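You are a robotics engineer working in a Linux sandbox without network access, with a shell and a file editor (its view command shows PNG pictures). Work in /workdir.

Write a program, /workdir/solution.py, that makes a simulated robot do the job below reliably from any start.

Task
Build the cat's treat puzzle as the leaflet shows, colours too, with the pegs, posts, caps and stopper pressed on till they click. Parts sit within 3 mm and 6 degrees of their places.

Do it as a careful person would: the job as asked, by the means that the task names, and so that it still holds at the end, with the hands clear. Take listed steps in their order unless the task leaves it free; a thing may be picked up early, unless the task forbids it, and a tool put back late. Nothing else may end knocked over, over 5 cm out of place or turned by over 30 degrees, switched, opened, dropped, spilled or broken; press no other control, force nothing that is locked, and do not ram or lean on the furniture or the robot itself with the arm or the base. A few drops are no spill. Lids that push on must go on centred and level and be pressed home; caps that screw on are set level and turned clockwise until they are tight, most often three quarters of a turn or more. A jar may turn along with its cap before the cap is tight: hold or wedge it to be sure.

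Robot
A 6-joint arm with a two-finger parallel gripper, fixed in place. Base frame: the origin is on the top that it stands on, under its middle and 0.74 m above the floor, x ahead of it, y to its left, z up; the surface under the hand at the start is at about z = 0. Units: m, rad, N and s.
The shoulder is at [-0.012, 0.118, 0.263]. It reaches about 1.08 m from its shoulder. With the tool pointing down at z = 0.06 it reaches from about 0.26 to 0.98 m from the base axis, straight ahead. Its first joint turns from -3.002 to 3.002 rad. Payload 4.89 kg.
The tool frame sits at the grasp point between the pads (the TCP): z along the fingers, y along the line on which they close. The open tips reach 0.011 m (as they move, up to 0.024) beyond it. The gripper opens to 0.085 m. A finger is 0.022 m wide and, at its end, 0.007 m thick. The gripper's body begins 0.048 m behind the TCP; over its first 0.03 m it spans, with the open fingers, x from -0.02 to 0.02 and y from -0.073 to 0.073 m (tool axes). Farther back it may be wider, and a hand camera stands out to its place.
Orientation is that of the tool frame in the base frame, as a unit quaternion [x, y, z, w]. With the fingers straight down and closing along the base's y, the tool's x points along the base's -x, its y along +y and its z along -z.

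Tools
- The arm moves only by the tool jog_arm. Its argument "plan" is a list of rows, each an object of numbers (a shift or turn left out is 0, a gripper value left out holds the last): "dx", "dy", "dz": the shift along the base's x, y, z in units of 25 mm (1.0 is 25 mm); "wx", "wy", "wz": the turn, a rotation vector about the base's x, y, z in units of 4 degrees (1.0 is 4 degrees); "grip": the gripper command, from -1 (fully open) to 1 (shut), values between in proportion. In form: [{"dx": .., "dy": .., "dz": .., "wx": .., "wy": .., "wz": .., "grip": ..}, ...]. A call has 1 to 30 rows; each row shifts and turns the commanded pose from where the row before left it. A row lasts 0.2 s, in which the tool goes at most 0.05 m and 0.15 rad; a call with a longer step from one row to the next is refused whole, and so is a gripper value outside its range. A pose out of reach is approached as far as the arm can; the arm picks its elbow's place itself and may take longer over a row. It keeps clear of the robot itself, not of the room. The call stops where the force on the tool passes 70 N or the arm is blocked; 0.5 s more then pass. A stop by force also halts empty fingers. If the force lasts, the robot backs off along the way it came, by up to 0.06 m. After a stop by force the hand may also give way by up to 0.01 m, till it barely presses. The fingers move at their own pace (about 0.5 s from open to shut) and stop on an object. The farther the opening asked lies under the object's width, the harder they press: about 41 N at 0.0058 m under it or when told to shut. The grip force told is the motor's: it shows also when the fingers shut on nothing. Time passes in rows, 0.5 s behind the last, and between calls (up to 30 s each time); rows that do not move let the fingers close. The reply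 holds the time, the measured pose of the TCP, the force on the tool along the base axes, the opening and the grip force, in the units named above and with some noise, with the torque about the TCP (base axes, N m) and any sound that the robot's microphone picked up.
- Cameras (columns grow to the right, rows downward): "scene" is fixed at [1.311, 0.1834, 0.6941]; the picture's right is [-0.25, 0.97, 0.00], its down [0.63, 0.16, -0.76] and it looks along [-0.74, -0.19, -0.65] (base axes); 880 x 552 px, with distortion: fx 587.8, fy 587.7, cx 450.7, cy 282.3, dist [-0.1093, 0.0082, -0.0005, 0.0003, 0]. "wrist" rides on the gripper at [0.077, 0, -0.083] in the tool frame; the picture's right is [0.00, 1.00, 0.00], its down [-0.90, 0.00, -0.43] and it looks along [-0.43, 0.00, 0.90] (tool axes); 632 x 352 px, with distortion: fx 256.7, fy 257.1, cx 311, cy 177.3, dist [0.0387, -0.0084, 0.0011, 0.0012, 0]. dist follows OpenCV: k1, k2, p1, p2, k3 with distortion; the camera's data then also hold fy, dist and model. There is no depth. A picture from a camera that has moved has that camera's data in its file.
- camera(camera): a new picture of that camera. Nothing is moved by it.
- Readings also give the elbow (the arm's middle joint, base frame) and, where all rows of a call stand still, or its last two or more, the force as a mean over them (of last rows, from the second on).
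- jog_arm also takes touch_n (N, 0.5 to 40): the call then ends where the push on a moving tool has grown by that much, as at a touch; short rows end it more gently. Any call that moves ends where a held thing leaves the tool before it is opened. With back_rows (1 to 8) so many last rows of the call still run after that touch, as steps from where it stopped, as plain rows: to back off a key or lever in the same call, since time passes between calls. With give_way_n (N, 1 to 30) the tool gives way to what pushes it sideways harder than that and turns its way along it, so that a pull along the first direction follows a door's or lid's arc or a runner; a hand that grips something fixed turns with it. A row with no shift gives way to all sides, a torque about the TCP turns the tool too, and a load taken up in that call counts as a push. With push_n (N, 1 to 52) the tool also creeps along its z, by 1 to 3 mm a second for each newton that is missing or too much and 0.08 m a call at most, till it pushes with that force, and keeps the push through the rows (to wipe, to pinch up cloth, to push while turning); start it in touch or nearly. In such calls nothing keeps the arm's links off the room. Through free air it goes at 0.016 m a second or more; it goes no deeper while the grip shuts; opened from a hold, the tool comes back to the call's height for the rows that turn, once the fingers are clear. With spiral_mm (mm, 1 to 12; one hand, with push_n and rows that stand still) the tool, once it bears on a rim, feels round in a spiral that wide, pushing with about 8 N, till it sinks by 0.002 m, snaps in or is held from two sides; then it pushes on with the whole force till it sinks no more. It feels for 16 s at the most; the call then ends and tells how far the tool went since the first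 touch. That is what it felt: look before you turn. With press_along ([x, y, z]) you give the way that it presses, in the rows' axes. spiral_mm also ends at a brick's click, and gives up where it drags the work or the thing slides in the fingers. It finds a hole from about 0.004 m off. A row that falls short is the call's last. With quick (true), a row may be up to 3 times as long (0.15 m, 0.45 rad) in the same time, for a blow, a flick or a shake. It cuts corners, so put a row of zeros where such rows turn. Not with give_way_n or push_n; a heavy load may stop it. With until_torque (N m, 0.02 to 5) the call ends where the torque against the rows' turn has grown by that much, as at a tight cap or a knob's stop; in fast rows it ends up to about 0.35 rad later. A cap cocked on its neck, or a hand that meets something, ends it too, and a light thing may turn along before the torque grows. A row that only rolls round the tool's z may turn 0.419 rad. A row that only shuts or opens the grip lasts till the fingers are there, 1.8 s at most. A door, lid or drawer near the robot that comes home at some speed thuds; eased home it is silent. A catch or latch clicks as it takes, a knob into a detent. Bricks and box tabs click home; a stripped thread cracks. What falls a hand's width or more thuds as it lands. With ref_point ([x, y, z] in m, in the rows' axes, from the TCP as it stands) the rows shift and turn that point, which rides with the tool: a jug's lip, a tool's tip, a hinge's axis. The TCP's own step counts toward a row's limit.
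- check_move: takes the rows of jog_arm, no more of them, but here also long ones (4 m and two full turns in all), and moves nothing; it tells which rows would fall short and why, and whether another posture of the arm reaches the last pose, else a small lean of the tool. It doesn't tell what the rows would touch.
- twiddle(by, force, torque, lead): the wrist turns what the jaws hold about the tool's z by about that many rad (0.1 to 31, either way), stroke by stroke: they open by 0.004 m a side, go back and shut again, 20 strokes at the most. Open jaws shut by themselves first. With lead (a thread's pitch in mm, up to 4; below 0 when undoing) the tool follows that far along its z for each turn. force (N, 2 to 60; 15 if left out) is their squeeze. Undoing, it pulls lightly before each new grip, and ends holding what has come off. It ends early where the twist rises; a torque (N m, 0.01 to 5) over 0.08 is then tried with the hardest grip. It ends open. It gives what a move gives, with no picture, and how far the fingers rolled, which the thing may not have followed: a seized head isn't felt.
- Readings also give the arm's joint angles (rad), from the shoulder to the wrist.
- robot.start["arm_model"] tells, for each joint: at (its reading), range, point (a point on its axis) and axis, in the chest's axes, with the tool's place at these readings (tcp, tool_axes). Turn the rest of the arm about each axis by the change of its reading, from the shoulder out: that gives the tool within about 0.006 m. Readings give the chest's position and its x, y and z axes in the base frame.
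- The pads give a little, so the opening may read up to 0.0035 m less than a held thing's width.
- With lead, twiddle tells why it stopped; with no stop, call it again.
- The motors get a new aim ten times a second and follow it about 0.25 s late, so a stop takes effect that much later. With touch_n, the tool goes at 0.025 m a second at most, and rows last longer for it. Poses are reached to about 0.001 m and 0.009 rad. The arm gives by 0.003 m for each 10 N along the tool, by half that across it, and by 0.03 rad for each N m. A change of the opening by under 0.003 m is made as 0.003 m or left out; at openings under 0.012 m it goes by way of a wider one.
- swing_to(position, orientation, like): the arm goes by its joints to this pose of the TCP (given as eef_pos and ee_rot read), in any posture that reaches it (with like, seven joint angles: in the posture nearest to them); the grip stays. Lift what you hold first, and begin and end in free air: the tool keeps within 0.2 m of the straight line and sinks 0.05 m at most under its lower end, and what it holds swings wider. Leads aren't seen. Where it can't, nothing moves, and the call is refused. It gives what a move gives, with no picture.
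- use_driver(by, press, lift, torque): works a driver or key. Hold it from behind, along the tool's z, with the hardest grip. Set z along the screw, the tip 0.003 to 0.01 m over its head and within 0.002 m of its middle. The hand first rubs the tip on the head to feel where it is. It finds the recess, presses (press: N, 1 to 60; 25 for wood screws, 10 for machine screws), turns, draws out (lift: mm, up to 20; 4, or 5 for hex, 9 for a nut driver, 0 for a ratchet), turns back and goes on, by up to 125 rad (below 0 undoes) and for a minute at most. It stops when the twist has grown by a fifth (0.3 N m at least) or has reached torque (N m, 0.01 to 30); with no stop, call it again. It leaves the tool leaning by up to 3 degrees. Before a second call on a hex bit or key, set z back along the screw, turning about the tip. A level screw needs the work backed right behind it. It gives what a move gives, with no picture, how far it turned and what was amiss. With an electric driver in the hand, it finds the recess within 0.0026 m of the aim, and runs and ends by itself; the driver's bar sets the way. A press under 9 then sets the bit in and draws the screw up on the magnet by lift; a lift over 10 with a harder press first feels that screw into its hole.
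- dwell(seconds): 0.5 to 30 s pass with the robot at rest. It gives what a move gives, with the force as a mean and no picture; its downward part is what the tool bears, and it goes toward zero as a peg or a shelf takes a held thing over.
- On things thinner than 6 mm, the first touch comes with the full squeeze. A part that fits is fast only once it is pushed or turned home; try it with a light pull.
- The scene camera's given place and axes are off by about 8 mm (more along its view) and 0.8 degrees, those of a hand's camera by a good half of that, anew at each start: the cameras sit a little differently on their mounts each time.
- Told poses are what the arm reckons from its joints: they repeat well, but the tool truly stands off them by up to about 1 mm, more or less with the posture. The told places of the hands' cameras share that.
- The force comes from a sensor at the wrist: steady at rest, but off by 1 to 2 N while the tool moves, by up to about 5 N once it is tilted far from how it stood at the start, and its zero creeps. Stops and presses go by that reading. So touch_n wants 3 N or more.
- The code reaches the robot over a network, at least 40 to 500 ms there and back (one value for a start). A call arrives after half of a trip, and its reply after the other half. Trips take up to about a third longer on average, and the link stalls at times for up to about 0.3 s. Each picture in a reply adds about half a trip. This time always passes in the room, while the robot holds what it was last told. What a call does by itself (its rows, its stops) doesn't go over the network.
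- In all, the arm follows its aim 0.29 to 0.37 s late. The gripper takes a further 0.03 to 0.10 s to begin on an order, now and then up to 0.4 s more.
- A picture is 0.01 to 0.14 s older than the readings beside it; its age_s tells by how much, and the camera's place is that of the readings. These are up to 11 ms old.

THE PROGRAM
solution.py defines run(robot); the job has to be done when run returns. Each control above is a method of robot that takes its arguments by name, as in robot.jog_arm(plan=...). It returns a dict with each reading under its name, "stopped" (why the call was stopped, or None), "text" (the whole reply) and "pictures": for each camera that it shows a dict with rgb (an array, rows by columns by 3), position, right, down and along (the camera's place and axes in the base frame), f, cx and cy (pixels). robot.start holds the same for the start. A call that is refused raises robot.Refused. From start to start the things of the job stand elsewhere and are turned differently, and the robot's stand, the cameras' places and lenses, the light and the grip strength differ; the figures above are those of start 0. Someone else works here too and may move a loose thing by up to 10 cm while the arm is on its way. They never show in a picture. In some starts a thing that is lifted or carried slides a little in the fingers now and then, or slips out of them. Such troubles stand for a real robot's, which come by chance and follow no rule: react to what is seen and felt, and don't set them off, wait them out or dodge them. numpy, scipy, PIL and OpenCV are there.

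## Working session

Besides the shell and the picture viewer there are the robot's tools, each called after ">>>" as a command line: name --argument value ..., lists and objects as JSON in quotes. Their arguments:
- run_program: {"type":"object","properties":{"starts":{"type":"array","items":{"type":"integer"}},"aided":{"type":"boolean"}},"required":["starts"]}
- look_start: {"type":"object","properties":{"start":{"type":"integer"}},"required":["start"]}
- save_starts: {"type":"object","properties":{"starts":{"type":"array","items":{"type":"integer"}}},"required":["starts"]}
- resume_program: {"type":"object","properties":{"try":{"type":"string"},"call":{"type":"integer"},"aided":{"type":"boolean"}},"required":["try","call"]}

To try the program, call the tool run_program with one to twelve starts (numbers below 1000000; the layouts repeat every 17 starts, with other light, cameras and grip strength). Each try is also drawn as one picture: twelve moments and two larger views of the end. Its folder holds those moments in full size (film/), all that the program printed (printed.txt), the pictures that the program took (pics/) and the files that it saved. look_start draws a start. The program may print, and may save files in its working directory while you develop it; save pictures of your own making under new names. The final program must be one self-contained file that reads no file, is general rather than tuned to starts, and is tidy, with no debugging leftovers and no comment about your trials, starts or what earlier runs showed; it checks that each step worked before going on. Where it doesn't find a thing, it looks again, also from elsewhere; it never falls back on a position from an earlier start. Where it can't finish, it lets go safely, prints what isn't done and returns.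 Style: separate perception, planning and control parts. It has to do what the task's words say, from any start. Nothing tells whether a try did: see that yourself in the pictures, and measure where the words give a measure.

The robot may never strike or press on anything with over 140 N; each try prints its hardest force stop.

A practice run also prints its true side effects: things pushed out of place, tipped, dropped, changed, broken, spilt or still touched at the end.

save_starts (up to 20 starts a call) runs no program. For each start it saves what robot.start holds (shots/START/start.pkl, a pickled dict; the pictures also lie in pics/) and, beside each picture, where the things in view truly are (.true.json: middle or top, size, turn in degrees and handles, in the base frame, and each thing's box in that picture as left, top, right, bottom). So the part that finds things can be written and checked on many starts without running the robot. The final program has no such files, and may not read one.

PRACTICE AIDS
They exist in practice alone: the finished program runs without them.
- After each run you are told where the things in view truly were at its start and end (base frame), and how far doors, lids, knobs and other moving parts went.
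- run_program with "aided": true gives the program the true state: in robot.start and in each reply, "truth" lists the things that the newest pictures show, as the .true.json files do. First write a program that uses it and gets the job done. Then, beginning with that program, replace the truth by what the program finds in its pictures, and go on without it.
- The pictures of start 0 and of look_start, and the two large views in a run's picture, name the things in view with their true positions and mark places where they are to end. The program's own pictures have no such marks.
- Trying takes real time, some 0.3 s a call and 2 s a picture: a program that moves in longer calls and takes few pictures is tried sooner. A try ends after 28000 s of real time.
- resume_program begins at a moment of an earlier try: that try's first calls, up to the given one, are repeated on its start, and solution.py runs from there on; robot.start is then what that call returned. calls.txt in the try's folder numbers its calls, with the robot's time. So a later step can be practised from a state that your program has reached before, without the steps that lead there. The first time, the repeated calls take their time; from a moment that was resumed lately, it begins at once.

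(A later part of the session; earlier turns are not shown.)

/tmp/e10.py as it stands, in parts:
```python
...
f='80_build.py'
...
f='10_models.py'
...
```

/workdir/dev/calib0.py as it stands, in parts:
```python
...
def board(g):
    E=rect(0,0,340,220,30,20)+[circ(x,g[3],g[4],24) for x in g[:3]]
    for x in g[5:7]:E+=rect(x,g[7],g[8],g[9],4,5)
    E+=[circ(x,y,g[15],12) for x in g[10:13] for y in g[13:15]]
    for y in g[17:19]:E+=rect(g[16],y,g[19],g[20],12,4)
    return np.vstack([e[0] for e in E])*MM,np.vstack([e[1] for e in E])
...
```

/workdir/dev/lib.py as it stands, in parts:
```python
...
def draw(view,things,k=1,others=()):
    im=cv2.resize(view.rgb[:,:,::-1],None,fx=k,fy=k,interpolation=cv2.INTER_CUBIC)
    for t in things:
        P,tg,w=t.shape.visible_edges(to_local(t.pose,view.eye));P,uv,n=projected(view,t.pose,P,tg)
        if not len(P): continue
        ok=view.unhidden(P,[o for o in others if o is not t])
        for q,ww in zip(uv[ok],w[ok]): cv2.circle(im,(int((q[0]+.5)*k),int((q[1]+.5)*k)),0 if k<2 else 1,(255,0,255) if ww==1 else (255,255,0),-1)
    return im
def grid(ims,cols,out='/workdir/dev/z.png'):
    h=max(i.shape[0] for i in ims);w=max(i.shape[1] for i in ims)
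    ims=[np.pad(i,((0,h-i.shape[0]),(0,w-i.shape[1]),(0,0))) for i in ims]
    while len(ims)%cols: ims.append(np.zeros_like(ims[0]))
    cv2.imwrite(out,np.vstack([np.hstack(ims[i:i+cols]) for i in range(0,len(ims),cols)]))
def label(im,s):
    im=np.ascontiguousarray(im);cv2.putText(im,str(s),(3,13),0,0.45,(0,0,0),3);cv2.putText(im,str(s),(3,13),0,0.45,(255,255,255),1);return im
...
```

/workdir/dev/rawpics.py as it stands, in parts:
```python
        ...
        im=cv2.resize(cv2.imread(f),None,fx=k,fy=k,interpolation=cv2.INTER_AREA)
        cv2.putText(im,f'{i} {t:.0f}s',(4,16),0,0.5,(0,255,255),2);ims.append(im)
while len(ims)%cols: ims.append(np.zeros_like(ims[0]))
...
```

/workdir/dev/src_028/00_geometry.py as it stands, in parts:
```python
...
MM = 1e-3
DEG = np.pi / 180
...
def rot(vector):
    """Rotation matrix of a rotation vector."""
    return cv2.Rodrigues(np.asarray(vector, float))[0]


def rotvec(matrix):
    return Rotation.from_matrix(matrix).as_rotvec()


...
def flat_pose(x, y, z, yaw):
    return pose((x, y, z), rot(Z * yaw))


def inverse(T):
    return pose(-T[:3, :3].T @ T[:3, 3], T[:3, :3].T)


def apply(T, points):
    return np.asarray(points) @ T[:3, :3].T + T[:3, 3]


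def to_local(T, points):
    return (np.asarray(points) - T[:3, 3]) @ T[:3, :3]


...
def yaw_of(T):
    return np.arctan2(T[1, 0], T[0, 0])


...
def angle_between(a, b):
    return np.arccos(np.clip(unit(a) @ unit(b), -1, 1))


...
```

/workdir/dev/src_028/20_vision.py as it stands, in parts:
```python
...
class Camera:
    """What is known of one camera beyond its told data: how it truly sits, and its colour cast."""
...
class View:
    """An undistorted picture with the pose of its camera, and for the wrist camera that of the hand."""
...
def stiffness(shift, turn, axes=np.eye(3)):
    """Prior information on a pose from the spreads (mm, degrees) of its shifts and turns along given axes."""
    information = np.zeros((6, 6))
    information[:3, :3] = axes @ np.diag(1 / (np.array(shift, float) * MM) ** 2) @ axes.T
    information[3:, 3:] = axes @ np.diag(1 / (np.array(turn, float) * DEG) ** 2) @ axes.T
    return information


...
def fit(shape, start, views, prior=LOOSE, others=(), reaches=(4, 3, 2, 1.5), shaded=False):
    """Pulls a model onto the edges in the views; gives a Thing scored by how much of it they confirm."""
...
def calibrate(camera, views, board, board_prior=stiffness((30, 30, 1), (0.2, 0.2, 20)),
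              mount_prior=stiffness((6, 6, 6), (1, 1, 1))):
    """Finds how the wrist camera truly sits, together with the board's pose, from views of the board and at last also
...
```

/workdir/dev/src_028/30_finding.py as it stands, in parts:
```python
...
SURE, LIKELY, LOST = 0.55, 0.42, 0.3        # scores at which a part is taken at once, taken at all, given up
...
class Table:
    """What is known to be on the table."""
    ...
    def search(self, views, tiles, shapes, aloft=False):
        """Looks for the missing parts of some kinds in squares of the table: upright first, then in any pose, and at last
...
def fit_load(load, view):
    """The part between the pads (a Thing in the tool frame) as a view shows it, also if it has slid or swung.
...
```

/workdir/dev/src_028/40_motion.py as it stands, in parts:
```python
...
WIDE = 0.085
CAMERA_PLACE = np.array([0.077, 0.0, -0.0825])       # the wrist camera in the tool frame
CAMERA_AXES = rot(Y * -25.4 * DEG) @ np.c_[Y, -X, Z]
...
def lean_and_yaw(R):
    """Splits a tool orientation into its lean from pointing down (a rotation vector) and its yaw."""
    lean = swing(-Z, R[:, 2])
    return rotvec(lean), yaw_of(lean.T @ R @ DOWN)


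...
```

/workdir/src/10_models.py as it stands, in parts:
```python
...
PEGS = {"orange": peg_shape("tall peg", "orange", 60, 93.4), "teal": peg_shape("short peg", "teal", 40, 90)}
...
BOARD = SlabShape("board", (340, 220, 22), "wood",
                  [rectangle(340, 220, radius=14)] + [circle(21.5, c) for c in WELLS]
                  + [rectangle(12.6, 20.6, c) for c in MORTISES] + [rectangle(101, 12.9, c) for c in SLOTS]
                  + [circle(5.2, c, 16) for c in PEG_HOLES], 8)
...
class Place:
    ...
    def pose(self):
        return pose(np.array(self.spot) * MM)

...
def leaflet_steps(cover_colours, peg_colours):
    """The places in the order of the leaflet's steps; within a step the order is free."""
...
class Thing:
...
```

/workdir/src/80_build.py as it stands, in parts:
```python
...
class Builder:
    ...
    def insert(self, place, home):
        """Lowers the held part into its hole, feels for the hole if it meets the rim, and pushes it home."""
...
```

```bash
cd /workdir && cat src/50_grasps.py
```

```text
# ======================================================================================
# Planning: how to take a part and how to set it down
# ======================================================================================

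MOST_LEAN = 62 * DEG
GAPS_TO_TAKE = ((8 * MM, 0.0), (5 * MM, 0.35), (3 * MM, 1.0))       # beside each pad, with its cost
GAPS_TO_LEAVE = ((5 * MM, 0.0), (2.5 * MM, 0.4))
SHOVE = 0.02                                                         # how far a tray is pushed to make room


class Relief:
    """The heights of things round some points, grown by several margins: what a hand from above has to clear."""
    MARGINS = np.array([(0, -0.5), (1, 1), (2.5, 2), (4.5, 3.5), (8, 6)])       # sideways and upward, mm
    COSTS = np.array([np.inf, 6.0, 2.4, 1.1, 0.4, 0.0])

    def __init__(self, things, points):
        self.corner = points[:, :2].min(axis=0) - 0.24
        self.size = ((np.ptp(points[:, :2], axis=0) + 0.48) / MM).astype(int)
        height = np.zeros(self.size[::-1], np.float32)
        plates = [apply(t.pose, t.shape.outline) for t in things if t.shape in (BOARD, TRAY)]
        plates += [corners(low, high)[1::2] for low, high in STAND]
        for plate in sorted(plates, key=lambda plate: plate[0, 2]):
            cells = np.round((plate[:, :2] - self.corner) / MM).astype(np.int32)
            cv2.fillConvexPoly(height, cv2.convexHull(cells), float(plate[0, 2]))
        for thing in things:
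            if thing.shape not in (BOARD, TRAY):
                surface, layer = apply(thing.pose, thing.shape.surface), np.zeros_like(height)
                np.maximum.at(layer.ravel(), self._cells(surface), surface[:, 2])
                layer[[0, -1]] = layer[:, [0, -1]] = 0
                height = np.maximum(height, cv2.dilate(layer, np.ones((13, 13))) if thing.shape is LEAFLET else layer)
        self.grown = np.array([cv2.dilate(height, self._disc(r)).ravel() + up * MM for r, up in self.MARGINS], np.float32)

    @staticmethod
    def _disc(radius):
        steps = np.arange(-int(radius), int(radius) + 1)
        return (np.hypot(*np.meshgrid(steps, steps)) <= radius + 0.01).astype(np.uint8)

    def _cells(self, points):
        u, v = (np.clip((points[..., k] - self.corner[k]) / MM + 0.5, 0, self.size[k] - 1).astype(np.int32) for k in (0, 1))
        return v * self.size[0] + u

    def clears(self, points):
        return points[..., 2] > self.grown[1, self._cells(points)]

    def depth(self, points):
        """How far points lie under the heights with their widest margins."""
        return self.grown[-1, self._cells(points)] - points[..., 2]

    def tightness(self, tools, opening):
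        """For each tool pose, a cost for how near the hand comes to anything."""
        cloud, level = hand_cloud(round(opening, 3)).astype(np.float32), np.full(len(tools), len(self.MARGINS))
        for piece in (cloud[cloud[:, 2] > 0], cloud[cloud[:, 2] <= 0]):
            alive = np.flatnonzero(level)
            for rows in np.array_split(alive, len(alive) // 500 + 1):
                T = tools[rows].astype(np.float32)
                points = piece @ T[:, :3, :3].transpose(0, 2, 1) + T[:, None, :3, 3]
                cells = self._cells(points)
                i, j = np.nonzero(points[..., 2] < self.grown[-1, cells])
                np.minimum.at(level, rows[i], (points[i, j, 2] > self.grown[:, cells[i, j]]).sum(axis=0))
        return self.COSTS[level]


def plan_carry(room, start, goal, opening, load):
    """Poses of a way on which a held part keeps close over what it passes, so that it could not fall far; None if the
    arm has no such way."""
    ends = np.array([start, goal])
    relief, hand, skin = Relief(room.things, ends[:, :3, 3]), hand_cloud(round(opening, 3)), apply(load.pose, load.shape.skin)
    line = np.array([start] + glide(start, goal, laps_between(room.arm, start, goal), pace=0.2))
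    steps, span = np.arange(len(line)), (goal - start)[:3, 3] * (1, 1, 0)
    ways = []
    for bow in (0, 0.12, -0.12, 0.25, -0.25):
        way = line.copy()
        way[:, :3, 3] += np.outer(np.sin(np.linspace(0, np.pi, len(line))), bow * np.cross(Z, span))
        fingers, part = (cloud @ way[:, :3, :3].transpose(0, 2, 1) + way[:, None, :3, 3] for cloud in (hand, skin))
        foot = part[..., 2].min(axis=1)
        need = way[:, 2, 3] + np.max([relief.depth(fingers).max(axis=1) + 4 * MM, relief.depth(part).max(axis=1) + 14 * MM,
                                      BOARD.high[2] + 20 * MM - foot], axis=0)
        heights = (need - 0.01 * np.maximum(np.abs(steps[:, None] - steps) - 1, 0)).max(axis=1)
        cost = (foot + heights - way[:, 2, 3]).mean() + 0.03 * abs(bow)
        way[:, 2, 3] = heights
        ways.append((cost, [*glide(start, way[0], pace=0.2), *way[1:], *glide(way[-1], goal, pace=0.2)]))
    for _, way in sorted(ways, key=lambda way: way[0]):
        if room.arm_room(ends)[1] >= 0 and room.arm_passes(np.array([start] + way), ends):
            return way
    return None


@dataclass(eq=False)
class Grasps:
    """Ways to hold a part by one pinch: tool poses in the part's frame, and their costs."""
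    pinch: Pinch
    poses: np.ndarray
    costs: np.ndarray


def pad_contact(patch, tips, x, z):
    """For pads with their tips at some points: how many of a patch's points they cover, over what extent and where."""
    u, v = (patch @ x)[None] - (tips @ x)[:, None], (tips @ z)[:, None] - (patch @ z)[None]
    covered = (np.abs(u) < 9.6 * MM) & (v > 1.4 * MM) & (v < 34 * MM)
    share = covered / np.maximum(covered.sum(axis=1, keepdims=True), 1)
    middle = share @ patch
    extent = np.sqrt(12 * np.maximum(share @ (patch ** 2).sum(axis=1) - (middle ** 2).sum(axis=1), 0))
    return covered.sum(axis=1), extent, (share * u).sum(axis=1), middle


@functools.lru_cache(maxsize=None)
def grasps_of(shape, pinch):
    low, high = np.array(pinch.low) * MM, np.array(pinch.high) * MM
    endwise, beyond = abs(pinch.line[2]) > 0.5, 13 * MM * (np.abs(pinch.line) < 0.5)
    step = 1.5 * MM if shape.is_round else 2.5 * MM
    patch, tips = lattice(low, high, step * 2 / 3), lattice(low - beyond, high + beyond, step)
    full_count = len(lattice(np.zeros(3), np.minimum(high - low, 19 * MM), step * 2 / 3))
    full_extent = min(20 * MM, 0.9 * np.linalg.norm(high - low))
    cloud = hand_cloud(round((pinch.width + 5) * MM, 4))
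    cloud = cloud[cloud[:, 2] > -60 * MM]
    poses, costs = [], []
    for pitch in [0] if endwise and shape.is_round else np.arange(-180, 180, 5) * DEG:
        z = rot(pinch.line * pitch) @ (X if endwise else -Z)
        R = np.c_[np.cross(pinch.line, z), pinch.line, z]
        count, extent, aside, middle = pad_contact(patch, tips, R[:, 0], z)
        cost = (pinch.penalty + 2 * ramp(extent, full_extent, 0) + 3.5 * ramp(count, full_count, 0) + 50 * np.abs(aside)
                + 70 * np.hypot(*middle[:, :2].T) + 0.3 * (pitch != 0) + np.arccos(abs(np.cos(pitch))))
        keep = np.flatnonzero(extent > 0.38 * full_extent)
        origins = tips[keep] - tip_reach(pinch.width * MM) * z
        free = shape.distance((origins[:, None] + cloud @ R.T).reshape(-1, 3)).reshape(len(keep), -1).min(axis=1) > 1.9 * MM
        poses += [pose(origin, R) for origin in origins[free]]
        costs += list(cost[keep[free]])
    return Grasps(pinch, np.array(poses), np.array(costs))


def usual_grasps(part):
    return [grasps_of(part.shape, pinch) for pinch in part.shape.pinches]


def pad_touches(points, tips):
    """Where each of the two pads first meets some points (in tool axes) as they close with their tips at some places."""
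    covered = (np.abs(points[:, 0] - tips[:, :1]) < 12.5 * MM) & (points[:, 2] < tips[:, 2:] + 1.5 * MM)
    for side in (1, -1):
        outward = np.where(covered, side * points[:, 1], -1)
        touching = (outward > outward.max(axis=1, keepdims=True) - 0.8 * MM).astype(np.float32)
        yield touching @ points / touching.sum(axis=1, keepdims=True)


def makeshift_grasps(part):
    """Ways to hold a part as it lies by any two opposite corners, edges or faces: for where no usual grasp has room."""
    shape, holds = part.shape, {}
    surface = shape.surface[np.linspace(0, len(shape.surface) - 1, 2500).astype(int)]
    level = part.pose[:3, np.abs(part.pose[2, :3]).argmin()]
    for yaw, lean in itertools.product(range(0, 180, 10), range(-45, 46, 15)):
        R = part.pose[:3, :3].T @ tool_rotation(np.arctan2(level[1], level[0]) + yaw * DEG) @ rot(Y * lean * DEG)
        points = (surface @ R).astype(np.float32)
        low, high = points.min(axis=0) * (1, 0, 1), points.max(axis=0) * (1, 0, 1)
        deepest = np.minimum(high + (8 * MM, 0, 3 * MM), low + (1, 0, 0.04))
        tips = lattice(low + (-8 * MM, 0, 3 * MM), deepest, shape.radius / 13)
        one, other = pad_touches(points, tips.astype(np.float32))
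        middle, width = (one + other) / 2, one[:, 1] - other[:, 1]
        skew = np.linalg.norm((one - other)[:, ::2], axis=1) / np.maximum(width, MM)
        inset = np.min([(11 * MM - np.abs(p[:, 0] - tips[:, 0]), tips[:, 2] - p[:, 2]) for p in (one, other)], axis=(0, 1))
        lever = np.linalg.norm((apply(part.pose, middle @ R.T) - part.centre)[:, :2], axis=1)
        costs = 6 * skew + 3 * ramp(inset, 8 * MM, 2 * MM) + 60 * lever + abs(lean * DEG)
        for k in np.flatnonzero((skew < 0.3) & (inset > 2.8 * MM) & (width > 8 * MM) & (width < 0.07)):
            for way in (1, -1):
                key = (yaw, way, round(width[k] / MM), round(middle[k, 1] / MM))
                pinch = Pinch(way * R[:, 1], key[2], *[R @ middle[k] / MM] * 2)
                origin = R @ (tips[k] + (0, middle[k, 1], -tip_reach(width[k])))
                holds.setdefault(key, (pinch, []))[1].append((pose(origin, R * (way, way, 1)), costs[k]))
    return [Grasps(pinch, *map(np.array, zip(*options))) for pinch, options in holds.values()]


def straddles(part, tool, width, opening):
    """Whether only the pads meet a part when the hand comes down over it and closes."""
    skin = apply(part.pose, part.shape.surface[::5])
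    for rise, spread_to in [(0, width + 4 * MM)] + [(h * MM, opening) for h in (0, 8, 18, 30, 45)]:
        boxes = hand_boxes(round(spread_to, 4))[:, :, None]
        if box_distance(to_local(tool, skin - rise * Z), boxes[:, 0], boxes[:, 1]).min() < 0.3 * MM:
            return False
    return True


@dataclass(eq=False)
class Goal:
    """A pose to bring a part into: its place on the board, or a free spot."""
    pose: np.ndarray
    place: Place = None
    cost: float = 0.0

    @property
    def most_lean(self):
        return self.place.lean * DEG if self.place else MOST_LEAN


@dataclass(eq=False)
class Stop:
    """A pose of the hand at which it closes on a part or lets go of it."""
    cost: float
    part: Thing
    pinch: Pinch
    tool: np.ndarray
    opening: float
    goal: Goal

    @property
    def hover(self):
        """The pose over this one in which the fingertips clear the part."""
        top = apply(self.part.pose, self.part.shape.skin)[:, 2].max()
        return shifted(self.tool, Z * max(top + 0.012 - lowest_point(self.tool, self.opening), 0.02))


def lean_costs(tools, most_lean):
    lean = np.arccos(np.clip(-tools[:, 2, 2], -1, 1))
    return np.where(lean < most_lean, 0.2 * lean + 0.7 * lean ** 2 + 5 * np.abs(tools[:, 2, 1]), np.inf)


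def rough_costs(relief, frames, grasps, most_lean=MOST_LEAN):
    """For each pose of a part and each grasp, a cost no higher than that of the stop, from a few corners of the hand."""
    boxes = hand_boxes(grasps.pinch.width * MM)
    outmost = np.concatenate([corners(*box)[1::2] for box in boxes[[0, 1, 6, 7, 14, 15]]])
    costs = np.array([lean_costs(T @ grasps.poses, most_lean) for T in frames])
    for T, row in zip(frames, costs):
        alive = np.flatnonzero(np.isfinite(row))
        tools = T @ grasps.poses[alive]
        row[alive[~relief.clears(outmost @ tools[:, :3, :3].transpose(0, 2, 1) + tools[:, None, :3, 3]).all(axis=1)]] = np.inf
    return costs


def stop_costs(room, relief, tools, width, gaps, most_lean=MOST_LEAN):
    """The cost of stopping in each of some tool poses with a part between the pads, and the best opening there."""
    cost, opening = lean_costs(tools, most_lean), np.zeros(len(tools))
    openings = np.array([min(width + 2 * side, WIDE) for side, _ in gaps])
    for rise in (0, 0.07):
        alive = np.flatnonzero(np.isfinite(cost))
        if len(alive):
            arm_room = room.arm_room(tools[alive] + pose(rise * Z) - np.eye(4))
            cost[alive] += np.where(arm_room > 0.004, ramp(arm_room, 0.04, 0), np.inf)
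    alive = np.flatnonzero(np.isfinite(cost))
    shut = relief.tightness(tools[alive], width)
    cost[alive[np.isinf(shut)]] = np.inf
    alive, shut = alive[np.isfinite(shut)], shut[np.isfinite(shut)]
    options = np.array([np.maximum(relief.tightness(tools[alive], o), shut) + extra for o, (_, extra) in zip(openings, gaps)])
    cost[alive] += options.min(axis=0)
    opening[alive] = openings[options.argmin(axis=0)]
    return cost, opening


def plan_pickups(room, start, part, goals, repertoire=usual_grasps):
    """Stops at which a part can be taken so that it can be left at one of some goals; the best come first."""
    if not goals:
        return
    goal_poses, goal_costs = np.array([g.pose for g in goals]), np.array([g.cost for g in goals])
    most_lean = goals[0].most_lean
    here, there = Relief(room.things, part.centre[None]), Relief(room.things, goal_poses[:, :3, 3])
    frame = part.pose
    if part.shape.is_round and 3 * DEG < part.tilt < 177 * DEG:
        frame = pose(frame[:3, 3], swing(frame[:3, 1], np.cross(Z, frame[:3, 2])) @ frame[:3, :3])
        frame = part.pose @ flat_pose(0, 0, 0, yaw_of(inverse(part.pose) @ frame))
    frames = frame @ np.array(part.shape.spins[:None if repertoire is usual_grasps else 1])
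    batches, onward = [], {}
    for grasps in repertoire(Thing(part.shape, frame)):
        bound = grasps.costs + rough_costs(here, frames, grasps)
        usable, onward[grasps] = np.isfinite(bound).any(axis=0), np.zeros(len(grasps.costs))
        if usable.any():
            leaving = rough_costs(there, goal_poses, Grasps(grasps.pinch, grasps.poses[usable], None), most_lean)
            onward[grasps][usable] = (leaving + goal_costs[:, None]).min(axis=0)
        bound += onward[grasps]
        order = np.argsort(bound, axis=None)[:min(np.isfinite(bound).sum(), 40000)]
        batches += [(bound.flat[order[k]], grasps, np.unravel_index(order[k:k + 400], bound.shape))
                    for k in range(0, len(order), 400)]
    found = []
    for bound, grasps, (spins, picks) in sorted(batches, key=lambda batch: batch[0]) + [(np.inf, None, (None, None))]:
        while found and found[0].cost <= bound + 0.3:
            stop = found.pop(0)
            if straddles(stop.part, stop.tool, stop.pinch.width * MM, stop.opening):
                yield stop
        if grasps is None:
            return
        width, tools = grasps.pinch.width * MM, frames[spins] @ grasps.poses[picks]
        costs, openings = stop_costs(room, here, tools, width, GAPS_TO_TAKE)
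        costs += grasps.costs[picks] + trip_costs(room, start, tools) + np.where(costs < Relief.COSTS[1], 0, np.inf)
        cheapest = np.argsort(costs + onward[grasps][picks])[:np.isfinite(costs).sum()]
        cheapest = cheapest[np.sort(np.unique(picks[cheapest], return_index=True)[1])[:20]]
        for k in cheapest:
            ends = goal_poses @ grasps.poses[picks[k]]
            leaving = stop_costs(room, there, ends, width, GAPS_TO_LEAVE, most_lean)[0]
            leaving += goal_costs + trip_costs(room, tools[k], ends) + np.where(leaving < Relief.COSTS[1], 0, np.inf)
            if np.isfinite(leaving).any():
                found.append(Stop(costs[k] + leaving.min(), Thing(part.shape, frames[spins[k]]), grasps.pinch, tools[k],
                                  openings[k], goals[leaving.argmin()]))
        found.sort(key=lambda stop: stop.cost)


def varied(stops, shunned):
    """The stops whose tool poses differ from some that have failed and from those of all earlier stops."""
    earlier = list(shunned)
    for stop in itertools.islice(stops, 300):
        if all(np.greater(gap(stop.tool, T), (0.008, 9 * DEG)).any() for T in earlier):
            earlier.append(stop.tool)
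            yield stop


def plan_deliveries(room, start, load, pinch, goals):
    """Stops at which a held part (a Thing in the tool frame) is at one of some goals; the best come first."""
    if not goals:
        return
    goal_poses, width = np.array([g.pose for g in goals]), pinch.width * MM
    tools = goal_poses @ inverse(load.pose)
    relief = Relief(room.things, goal_poses[:, :3, 3])
    costs, openings = stop_costs(room, relief, tools, width, GAPS_TO_LEAVE, goals[0].most_lean + 5 * DEG)
    costs += np.array([g.cost for g in goals]) + trip_costs(room, start, tools)
    for k in np.argsort(costs)[:np.isfinite(costs).sum()]:
        yield Stop(costs[k], Thing(load.shape, goal_poses[k]), pinch, tools[k], openings[k], goals[k])


def home_goals(table, part, places):
    """The poses in which a part sits in one of some places, if no other loose part lies there."""
    return [Goal(table.home(place).pose @ spin, place) for place in places
            if place.shape is part.shape and set(table.in_the_way(place)) <= {part} for spin in part.shape.spins]


def parking_goals(shape, spots, most_tilt=np.pi):
    """The poses in which a part can be put down at some free spots: its least tilted ones, and others up to a tilt."""
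    tilts = np.array([angle_between(R[2], Z) for R, _ in shape.put_downs])
    ways, goals = [way for way, tilt in zip(shape.put_downs, tilts) if tilt <= max(most_tilt, tilts.min() + DEG)], []
    for (attitude, cost), (rank, spot), turn in itertools.product(ways, enumerate(spots), range(0, 360, 30)):
        R = rot(Z * turn * DEG) @ attitude
        goals.append(Goal(pose(spot - R @ shape.centre * (1, 1, 0) - Z * shape.lowest(R), R), None, cost + 0.2 * rank))
    return goals


def plan_parkings(room, start, load, pinch, spots, homes):
    """Stops at which a held part can be put down; those from which it gets to one of its homes most easily come first."""
    goals, stops, turns = parking_goals(load.shape, spots), [], []

    def onward(stop):
        if stop.part.tilt < 60 * DEG or not homes:
            return 1.0
        for extra, next_goals in ((0, homes), (3, [goal for goal in goals if goal.cost < stop.goal.cost - 2])):
            for pickup in plan_pickups(room, stop.tool, stop.part, next_goals):
                return extra + (pickup.cost - pickup.goal.cost) / 2
        return 12.0

    for stop in plan_deliveries(room, start, load, pinch, goals):
        if len(stops) >= 30 or len(stops) > 3 and stop.cost + 2.5 > min(s.cost for s in stops):
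            break
        if sum(np.allclose(stop.tool[:3, :3], R) for R in turns) < 2:
            stop.cost += onward(stop)
            stops.append(stop)
            turns.append(stop.tool[:3, :3])
    return sorted(stops, key=lambda stop: stop.cost)


def plan_presses(room, start, part):
    """Tool poses in which the shut fingertips stand on the middle of a seated part; the best come first."""
    top = apply(part.pose, Z * part.shape.high[2])
    yaws = yaw_of(part.pose) + np.arange(0, 360, 15) * DEG
    tools = np.array([pose(top + Z * tip_reach(0), tool_rotation(yaw)) for yaw in yaws])
    costs = stop_costs(room, Relief(room.things, top[None]), tools + pose(-2 * MM * Z) - np.eye(4), 0.0, [(0.0, 0.0)])[0]
    costs += trip_costs(room, start, tools, 0.03) + (0 if part.shape.is_round else np.abs(np.cos(yaws - yaws[0])))
    return tools[np.argsort(costs)[:np.isfinite(costs).sum()]]


def plan_shoves(room, start, tray, part):
    """Pairs of tool poses between which the shut fingertips push a tray away from a part beside it; the best come first."""
    beside = to_local(tray.pose, part.centre)
    axis = (np.abs(beside) - TRAY.high)[:2].argmax()
    out, along = tray.pose[:3, axis] * np.sign(beside[axis]), tray.pose[:3, 1 - axis]
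    rest = [t for t in room.things if t is not tray]
    around = Relief([t for t in rest if t is not part and not tray.bears(t)], tray.centre[None])
    if not around.clears(apply(tray.pose, TRAY.surface * (1, 1, 0.4)) - 1.3 * SHOVE * out).all():
        return []
    ways, costs = [], []
    for aside, clear, turn, lean in itertools.product(range(-40, 41, 10), (16, 20, 26), range(4), range(-30, 31, 15)):
        R = tool_rotation(yaw_of(tray.pose) + turn * np.pi / 2) @ rot(Y * lean * DEG)
        edge = tray.centre + out * TRAY.high[axis] + along * aside * MM - R[:, 2] * tip_reach(0)
        ways.append((pose(edge + out * clear * MM, R), pose(edge + out * (11 * MM - SHOVE), R)))
        costs.append(0.04 * abs(aside))
    ways = np.array(ways)
    for tools, things in ((ways[:, 0], room.things), (ways[:, 1], rest)):
        costs = costs + stop_costs(room, Relief(things, tools[:, :3, 3]), tools, 0.0, [(0.0, 0.0)])[0]
        costs += trip_costs(room, start, tools)
    return ways[np.argsort(costs)[:np.isfinite(costs).sum()]]


def centred(load, pinch):
    """A part's pose in the tool frame once the pads have drawn it into their middle."""
    middle = (np.array(pinch.low) + pinch.high) / 2 * MM
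    R = swing(load.pose[:3, :3] @ pinch.line, Y) @ load.pose[:3, :3]
    return pose(apply(load.pose, middle) * (1, 0, 1) - R @ middle, R)
```

```bash
cd /workdir && export OMP_NUM_THREADS=1; cat > dev/raw.py <<'EOF'
# views of a run made without the hook: R=Raw('runs/028_start510'); R.view(call)
exec(open('/workdir/dev/lib.py').read())
_p=print
def print(*a): pass
class Raw:
    def __init__(s,run,board):
        calls=[l.split() for l in open(run+'/calls.txt')];s.cams=[int(c[0]) for c in calls if c[3]=='camera']
        files=[f for f in sorted(glob.glob(run+'/pics/*.png'),key=lambda f:int(f.split('/')[-1].split('_')[0])) if '/000_' not in f]
        s.F=dict(zip(s.cams,files));s.cam=Camera();s.mount=inverse(pose(CAMERA_PLACE,CAMERA_AXES))
        s.board=calibrate(s.cam,[s.view(i) for i in s.cams if i<26 and 'wrist' in s.F[i]],flat_pose(board[0],board[1],0,board[2]*DEG))
        _p('board',round(s.board.score,2),s.board.pose[:3,3]*1e3,yaw_of(s.board.pose)/DEG,'mount',s.cam.mount[:3,3]*1e3,rotvec(s.cam.mount[:3,:3])/DEG)
    def view(s,i,opening=WIDE):
        j=json.load(open(s.F[i][:-3]+'json'));j['rgb']=cv2.imread(s.F[i])[:,:,::-1];v=View(j,s.cam)
        v.tool,v.opening=v.told@s.mount,opening
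        return v
EOF
cat > dev/t_510.py <<'EOF'
exec(open('/workdir/dev/raw.py').read())
R=Raw('runs/028_start510',(.608,-.071,45));b=R.board
steps=leaflet_steps(['red','yellow','blue'],['orange','teal']*3);places=[p for s in steps for p in s]
t=Table();t.board=b;t.seated=[p for p in places if p.spot[:2] not in ((-46,-22),(-92,-22),(-46,-76))]
P=PEGS['orange'];ims=[]
for i in (679,683,688,726,730):
    v=R.view(i,.0165)
    B=fit(BOARD,b.pose,[v],stiffness((1.5,1.5,.15),(.03,.03,.6)),t.parts,(7,5,3,2,1.5))
    hole=apply(B.pose,np.array([-46,-22,22])*MM)
    _p(i,'board',round(B.score,2),(B.pose-b.pose)[:3,3]*1e3,'tcp-hole',(v.tool[:3,3]-hole)*1e3,'hole in tool',to_local(v.tool,hole)*1e3,'lean',angle_between(v.tool[:3,2],-Z)/DEG,'yaw',lean_and_yaw(v.tool[:3,:3])[1]/DEG)
    im=draw(v,[B],5,t.parts);ims.append(label(im[140*5:262*5,285*5:360*5],i))
v=R.view(668,.034);ims.insert(0,label(draw(v,[],5)[140*5:262*5,285*5:360*5],668))
for i in (718,722): ims.append(label(draw(R.view(i),[],5)[140*5:262*5,285*5:360*5],i))
grid(ims,4)
EOF
python dev/t_510.py; sed -n 657,679p runs/028_start510/calls.txt | awk '{printf "%s:%s:%s ",$1,$2,substr($4,1,3)}'
```

```text
board 0.91 [608.14 -71.89   1.02] 44.95365672219672 mount [-4.69 -0.56 -2.94] [ 0.1  -0.31  0.4 ]
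679 board 0.84 [-0.02 -0.16 -0.01] tcp-hole [  0.93  -1.22 106.22] hole in tool [ -0.94   1.22 106.22] lean 0.2138195635325159 yaw 89.58096335556162
683 board 0.8 [ 0.25 -0.17  0.02] tcp-hole [  0.31  -0.92 106.1 ] hole in tool [ -2.04   0.56 106.08] lean 0.6656351688770955 yaw 74.89712272245463
688 board 0.79 [-0.1  -0.06  0.05] tcp-hole [ 3.39  2.34 95.48] hole in tool [ 3.83  0.73 95.49] lean 0.13240875794346746 yaw 44.95970508002943
726 board 0.79 [-0.37 -0.1   0.03] tcp-hole [ 4.48 -0.36 96.28] hole in tool [ 4.61  0.52 96.27] lean 0.12277983495254266 yaw -0.09766657203696076
730 board 0.81 [0.06 0.05 0.06] tcp-hole [  4.08   3.23 101.1 ] hole in tool [  5.12   1.34 101.1 ] lean 0.4288957537551695 yaw 44.820976507017406
657:1162.6:cam 658:1164.2:jog 659:1165.7:jog 660:1165.8:cam 661:1169.2:jog 662:1169.3:cam 663:1173.4:jog 664:1174.9:jog 665:1177.0:jog 666:1179.4:jog 667:1180.5:jog 668:1180.6:cam 669:1181.8:jog 670:1183.9:jog 671:1185.1:jog 672:1186.2:jog 673:1190.3:jog 674:1193.7:jog 675:1197.6:jog 676:1201.5:jog 677:1204.1:jog 678:1206.0:jog 679:1206.0:cam 
```

View /workdir/dev/z.png

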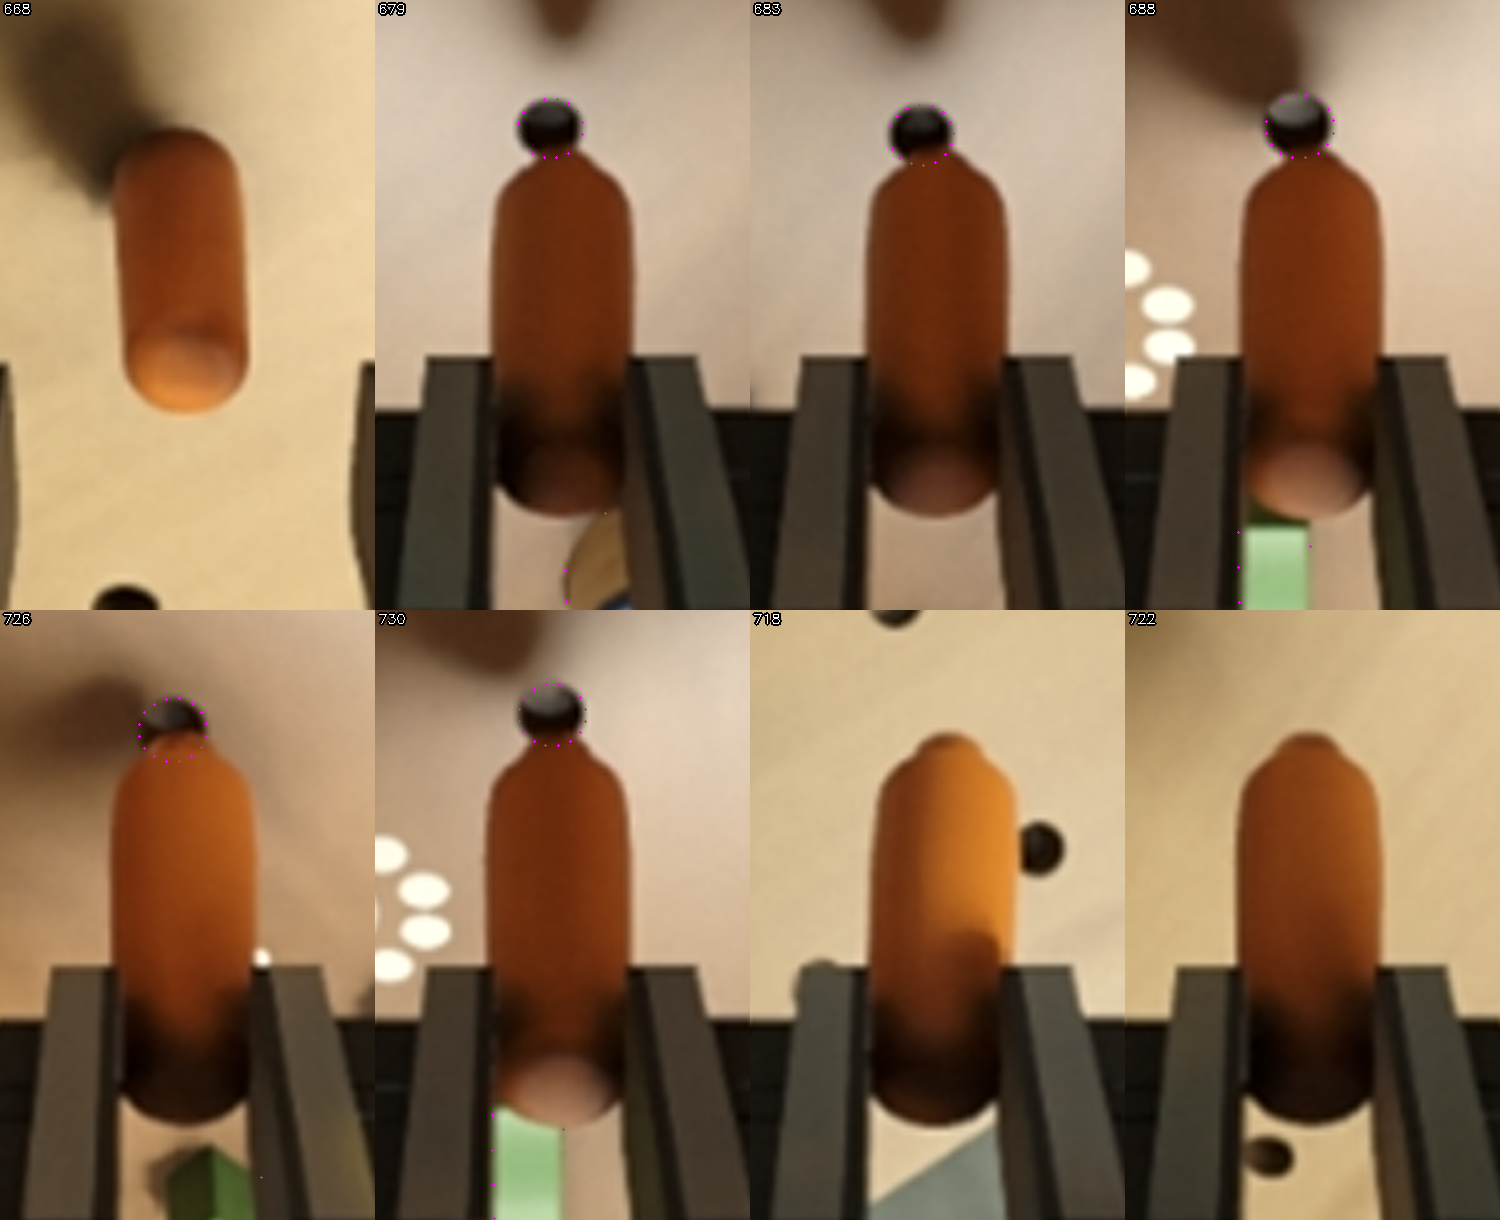

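```bash
cd /workdir && cat > dev/t_slides.py <<'EOF'
import re,glob,sys,numpy as np
n=0
for f in sorted(glob.glob('runs/0[12][0-9]_*/trace.txt')):
    if int(f.split('/')[1][:3])<17: continue
    L=open(f).read().split('\n');last=None;shown=-1
    for i,l in enumerate(L):
        m=re.search(r'take (.*) tilt',l)
        if m: last=m[1]
        m=re.search(r'load ([\d.]+) \[(.*?)\] \| swung ([\d.]+) \[(.*?)\] ([\d.-]+)',l)
        if m:
            n+=1;a=np.array(m[2].split(),float);sw=float(m[3])>1.35*float(m[1])+.1
            if (np.linalg.norm(a)>3 or sw) and i>shown:
                out=[];j=i
                lean=[x for x in L[max(0,i-4):i] if 'lean' in x]
                while j<len(L) and ' take ' not in L[j] and 'hunt' not in L[j]:
                    x=L[j];j+=1
                    k=re.search(r'load ([\d.]+) \[(.*?)\] \| swung ([\d.]+) \[(.*?)\] ([\d.-]+)',x)
                    if k:
                        s=float(k[3])>1.35*float(k[1])+.1;v=np.array(k[4 if s else 2].split(),float)
                        out.append('L(%.0f,%.0f%s)'%(v[0],v[2],' sw'+k[5] if s else ''))
                    elif 'touch' in x and 'press' not in x: out.append('T'+x.split()[2])
                    elif ' tap ' in x: out.append('t')
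                    elif 'SPIRAL' in x: out.append('S['+' '.join('%.1f'%float(q) for q in re.search(r'SPIRAL \[(.*?)\]',x)[1].split())+']')
                    elif ' push ' in x: out.append('P'+x.split()[3]+('!' if 'True' in x else ''))
                    elif 'bump' in x: out.append('bump')
                    elif ' park ' in x: out.append('park')
                    elif 'did not go' in x: out.append('MISS')
                    elif 'slipped' in x: out.append('SLIP')
                shown=j
                print(f.split('/')[1],L[i].split()[0],last,'lean',lean[-1].split()[-1] if lean else '?','bump' if any('bump' in x for x in L[i-2:i]) else '',' '.join(out))
print(n)
EOF
python dev/t_slides.py | cut -c1-230
```

```text
017_start12 [356] blue cover lean 1  L(1,3) L(-0,-0) T-0.3 P-0.9
017_start15 [92] post lean 0  L(1,4) L(-0,-0) T0.8 P0.5 P-0.5!
017_start9 [753] tall peg lean 2  L(1,3) park L(-0,-0)
020_start17 [60] post lean 1  L(1,5) L(-0,-0) T0.5 P-0.7!
020_start19 [60] post lean 0  L(1,3) L(-0,-0) T1.0 P0.8 P-0.3!
020_start9 [234] cap lean 60  L(9,5) L(0,0) T-1.4 P-1.4 P-1.4 P-1.3
021_start17 [325] yellow cover lean 0  L(1,5) L(-0,-1) T1.4 P1.1
022_start204 [425] fence lean 0  L(2,8) L(0,1) T0.6 P-0.8
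023_start208 [88] post lean 0  L(1,8) L(0,0) T18.1 S[-6.5 -1.4 5.8] P4.8!
023_start208 [534] short peg lean 11  L(0,4) park L(0,-0)
023_start218 [428] fence lean 0  L(1,4) L(-0,0) T12.9 S[-2.2 -2.4 6.4] MISS L(0,1) T8.8 S[-5.3 2.0 -1.9] P-1.9
023_start219 [690] short peg lean 0  L(1,4) L(-1,-3) L(0,1) T6.5 P5.1 P0.2!
024_start228 [222] cap lean 49  L(-3,-2 sw-9.4) park L(-0,-0)
024_start228 [727] short peg lean 3  L(1,3) park L(0,-0)
024_start241 [121] tube lean 5  L(1,4) L(0,0) T-3.3
029_start513 [365] yellow cover lean 0  L(1,3) L(0,1) T1.3 P1.1
1389
```

```bash
cd /workdir && export OMP_NUM_THREADS=1; cat > dev/t_510b.py <<'EOF'
exec(open('/workdir/dev/raw.py').read())
R=Raw('runs/028_start510',(.608,-.071,45));P=PEGS['orange']
print=_p
flip=rot(Y*np.pi)
for z0 in (52,57):
    load=Thing(P,pose((0,0,z0*MM),flip))
    for i in (679,683,688,726,730):
        v=R.view(i,.0155);now=fit_load(load,v);load=now if now.score>LOST else load
        _p(z0,i,'foot',load.pose[:3,3]*1e3,'tilt',rotvec(load.pose[:3,:3]@flip.T)/DEG)
for i in (679,683,688,726,730):
  v=R.view(i,.0155)
  for z in (72,77,82):
    best=max((fit(P,v.tool@pose((x*MM,0,z*MM),flip),[v],stiffness((3,1,.05),(.1,4,.1),v.tool[:3,:3]),shaded=True) for x in (-6,-3,0,3,6)),key=lambda t:t.score)
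    T=inverse(v.tool)@best.pose;_p(i,z,round(best.score,2),'foot',T[:3,3]*1e3,'top',apply(T,(0,0,.06))*1e3)
EOF
python dev/t_510b.py
```

```text
board 0.91 [608.14 -71.89   1.02] 44.95365672219672 mount [-4.69 -0.56 -2.94] [ 0.1  -0.31  0.4 ]
      load 0.22 [-0.    0.11 -0.05] | swung 0.26 [-0.19  0.11 -0.97] -3.0 51
52 679 foot [ 0.  0. 52.] tilt [0. 0. 0.]
      load 0.27 [-0.01  0.12 -0.1 ] | swung 0.3 [-0.1   0.12 -0.54] -2.1 52
52 683 foot [ 0.  0. 52.] tilt [0. 0. 0.]
      load 0.26 [-0.03  0.13 -0.18] | swung 0.27 [-0.07  0.13 -0.37] -2.1 52
52 688 foot [ 0.  0. 52.] tilt [0. 0. 0.]
      load 0.26 [-0.08  0.1  -0.45] | swung 0.44 [ 5.66 -0.03 20.34] 21.9 51
52 726 foot [ 0.  0. 52.] tilt [0. 0. 0.]
      load 0.24 [0.05 0.12 0.22] | swung 0.49 [ 4.39  0.1  22.57] 6.7 52
52 730 foot [ 7.88  0.1  74.36] tilt [-0.01  6.69  0.  ]
      load 0.24 [-0.14  0.08 -0.71] | swung 0.42 [ 4.18  0.13 17.31] 5.6 56
57 679 foot [ 7.1   0.13 74.17] tilt [-0.    5.58  0.  ]
      load 0.47 [-0.01  0.11 -0.03] | swung 0.47 [-0.01  0.11 -0.06] 0.1 75
57 683 foot [ 7.1   0.25 74.14] tilt [-0.   5.6  0. ]
      load 0.46 [-0.05  0.08 -0.17] | swung 0.46 [-0.06  0.08 -0.24] 0.1 75
57 688 foot [ 7.07  0.33 73.96] tilt [-0.01  5.62  0.  ]
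      load 0.46 [0.23 0.07 0.91] | swung 0.56 [0.39 0.09 1.54] 3.8 75
57 726 foot [ 7.33  0.4  74.87] tilt [-0.02  5.69  0.  ]
      load 0.57 [0.49 0.02 1.97] | swung 0.59 [0.12 0.03 0.51] 3.6 74
57 730 foot [ 7.85  0.43 76.84] tilt [-0.04  5.74  0.  ]
679 72 0.49 foot [ 6.69  0.63 71.95] top [ 3.14  0.61 12.05]
679 77 0.54 foot [ 4.8   0.88 76.85] top [-1.24  0.86 17.15]
679 82 0.54 foot [ 2.85  1.12 81.71] top [-5.49  1.1  22.29]
683 72 0.49 foot [ 6.92  0.57 71.94] top [ 3.27  0.56 12.06]
683 77 0.51 foot [ 4.82  0.73 76.85] top [-1.1   0.7  17.15]
683 82 0.51 foot [ 2.53  0.98 81.96] top [-0.66  0.96 22.04]
688 72 0.49 foot [ 6.65  0.66 71.91] top [ 2.03  0.64 12.09]
688 77 0.56 foot [ 4.77  0.91 76.83] top [-1.57  0.89 17.17]
688 82 0.53 foot [ 2.68  1.04 81.77] top [-4.78  1.02 22.23]
726 72 0.49 foot [10.04  0.48 71.82] top [ 3.47  0.48 12.18]
726 77 0.52 foot [ 8.28  0.56 76.77] top [ 0.88  0.55 17.23]
726 82 0.56 foot [ 5.75  0.48 81.99] top [ 6.99  0.45 22.01]
730 72 0.52 foot [ 9.83  0.31 71.8 ] top [ 2.96  0.29 12.2 ]
730 77 0.57 foot [ 7.68  0.34 76.96] top [ 4.54  0.32 17.04]
730 82 0.6 foot [ 5.73  0.56 81.9 ] top [ 0.88  0.53 22.1 ]
```

```bash
cd /workdir && cat > dev/t_pegs.py <<'EOF'
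import re,glob,sys,numpy as np,collections
first=int(sys.argv[1]);n=collections.Counter();scores=collections.defaultdict(list)
for f in sorted(glob.glob('runs/0[0-9][0-9]_*/trace.txt')):
    if int(f.split('/')[1][:3])<first: continue
    text=open(f).read()
    for part in re.split(r'\n(?=\[\d+\]   take )',text)[1:]:
        L=part.split('\n');name=re.search(r'take (.*) tilt',L[0])[1];out=[]
        for x in L:
            k=re.search(r'load ([\d.-]+) \[(.*?)\] \| swung ([\d.-]+) \[(.*?)\] ([\d.-]+)',x)
            if k:
                s=float(k[3])>1.35*float(k[1])+.1;v=np.array(k[4 if s else 2].split(),float);scores[name.split()[-1]].append(float(k[3 if s else 1]))
                out.append('L%s(%.1f,%.1f%s)'%(k[3 if s else 1],v[0],v[2],' sw'+k[5] if s else ''))
            elif ' seat ' in x: out.append('lean'+x.split()[-1])
            elif ' press ' in x: out.append('PRESS'+x.split()[-1])
            elif ' touch ' in x and 'at' not in x: out.append('T'+x.split()[2]+('!' if 'True' in x else ''))
            elif ' tap ' in x:
                a,b=re.findall(r'\[([-\d. e+]*)\]',x)[1:3];out.append('t%.1f'%float(b.split()[2])+('!' if 'True' in x else ''))
            elif ' push ' in x: out.append('P'+x.split()[3]+('!' if 'True' in x else ''))
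            elif 'bump' in x: out.append('bump')
            elif ' park ' in x: out.append('park')
            elif 'did not go' in x: out.append('MISS')
            elif 'did not click' in x: out.append('NOCLICK')
            elif 'slipped' in x: out.append('SLIP')
        s=' '.join(out)
        if 'peg' in name and 'lean' in s:
            n['all']+=1;n['click on touch']+=bool(re.search(r'T[-\d.]+!',s));taps=len(re.findall(r' t[-\d]',s));n['taps']+=taps>0
            if taps>3 or 'MISS' in s or 'PRESS' in s: print(f.split('/')[1],L[0].split()[0],name,s)
print(n)
for k,v in scores.items(): print(k,len(v),np.percentile(v,[0,1,5,50]).round(2))
EOF
python dev/t_pegs.py 20 | cut -c1-330
```

```text
021_start17 [474] tall peg lean55 L0.62(0.4,0.3) T4.8 P3.4 P3.2 P0.2 PRESS5.1 P0.3!
021_start37 [912] short peg lean50 L0.61(1.4,-0.3) T7.1 P6.7 P5.4 P4.4 PRESS5.4 P3.8 P-0.2!
022_start211 [735] short peg lean0 L0.57(0.1,0.8) T9.8 t11.0 t4.9 P4.6 P3.9 P2.4 PRESS6.5 P6.0 P5.7 P4.3 NOCLICK
023_start216 [678] tall peg lean0 L0.65(0.1,0.3) T6.3 P4.6 P3.7 P3.5 PRESS5.7 P5.0 P4.8 P4.3 NOCLICK
023_start216 [728] tall peg bump L0.43(-0.1,-0.1) lean0 L0.54(0.1,0.5) T5.0 P4.5 P3.1 P2.8 PRESS5.5 P4.0 P0.7!
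026_start302 [560] short peg lean0 L0.55(0.1,0.3) T10.6 t11.8 t11.7 t12.0 t6.3 P4.2 P-0.4!
Counter({'all': 312, 'taps': 27, 'click on touch': 8})
post 107 [0.49 0.5  0.59 0.72]
tube 58 [0.43 0.45 0.51 0.6 ]
cap 127 [0.46 0.48 0.53 0.64]
fence 110 [0.58 0.58 0.62 0.7 ]
stopper 52 [0.37 0.41 0.49 0.6 ]
cup 158 [0.38 0.5  0.56 0.66]
cover 187 [0.34 0.4  0.47 0.61]
peg 382 [0.23 0.3  0.4  0.58]
```

```bash
cd /workdir && export OMP_NUM_THREADS=1; grep -c "peg did not go" runs/02[578]_*/printed.txt | grep -v ":0"; cat > dev/longtaps.py <<'EOF'
import sys,glob
for run in sys.argv[1:]:
    calls=[l.split() for l in open(run+'/calls.txt')];cams=[int(c[0]) for c in calls if c[3]=='camera']
    print(run,[(a,b) for a,b in zip(cams,cams[1:]) if b-a>24])
EOF
python dev/longtaps.py runs/028_* runs/027_* runs/025_* | grep -v '\[\]'
```

```text
runs/027_start402/printed.txt:1
runs/028_start510/printed.txt:2
runs/028_start513/printed.txt:2
runs/028_start518/printed.txt:1
runs/028_start510 [(688, 718)]
runs/028_start518 [(776, 805)]
runs/027_start405 [(544, 571)]
```

```bash
cd /workdir && export OMP_NUM_THREADS=1; cat > dev/held.py <<'EOF'
# held.py RUN cols a-b : crops of the wrist pictures between calls a..b in which the fingers are nearly shut
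import sys,glob,cv2,numpy as np
run,cols=sys.argv[1],int(sys.argv[2]);lo,hi=map(int,sys.argv[3].split('-'))
calls=[l.split() for l in open(run+'/calls.txt')];cams=[(int(c[0]),float(c[1])) for c in calls if c[3]=='camera']
files=[f for f in sorted(glob.glob(run+'/pics/*.png'),key=lambda f:int(f.split('/')[-1].split('_')[0])) if '/000_' not in f]
ims=[]
for (i,t),f in zip(cams,files):
    if lo<=i<=hi and 'wrist' in f:
        im=cv2.imread(f)
        if np.median(im[290:340,255:275])<60 and np.median(im[290:340,370:390])<60:
            im=cv2.resize(im[120:280,260:380],None,fx=2,fy=2,interpolation=cv2.INTER_CUBIC);cv2.putText(im,f'{i} {t:.0f}s',(4,16),0,0.5,(0,255,255),2);ims.append(im)
while len(ims)%cols: ims.append(np.zeros_like(ims[0]))
cv2.imwrite('dev/z.png',np.vstack([np.hstack(ims[i:i+cols]) for i in range(0,len(ims),cols)]));print(len(ims))
EOF
python dev/held.py runs/028_start513 7 560-934; cp dev/z.png dev/z1.png; python dev/held.py runs/028_start518 7 690-992; python -c "
import cv2,numpy as np
cv2.imwrite('/workdir/dev/z.png',cv2.resize(np.vstack([cv2.imread('/workdir/dev/z1.png'),cv2.imread('/workdir/dev/z.png')]),None,fx=.8,fy=.8,interpolation=cv2.INTER_AREA))"
```

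```text
14
7
```

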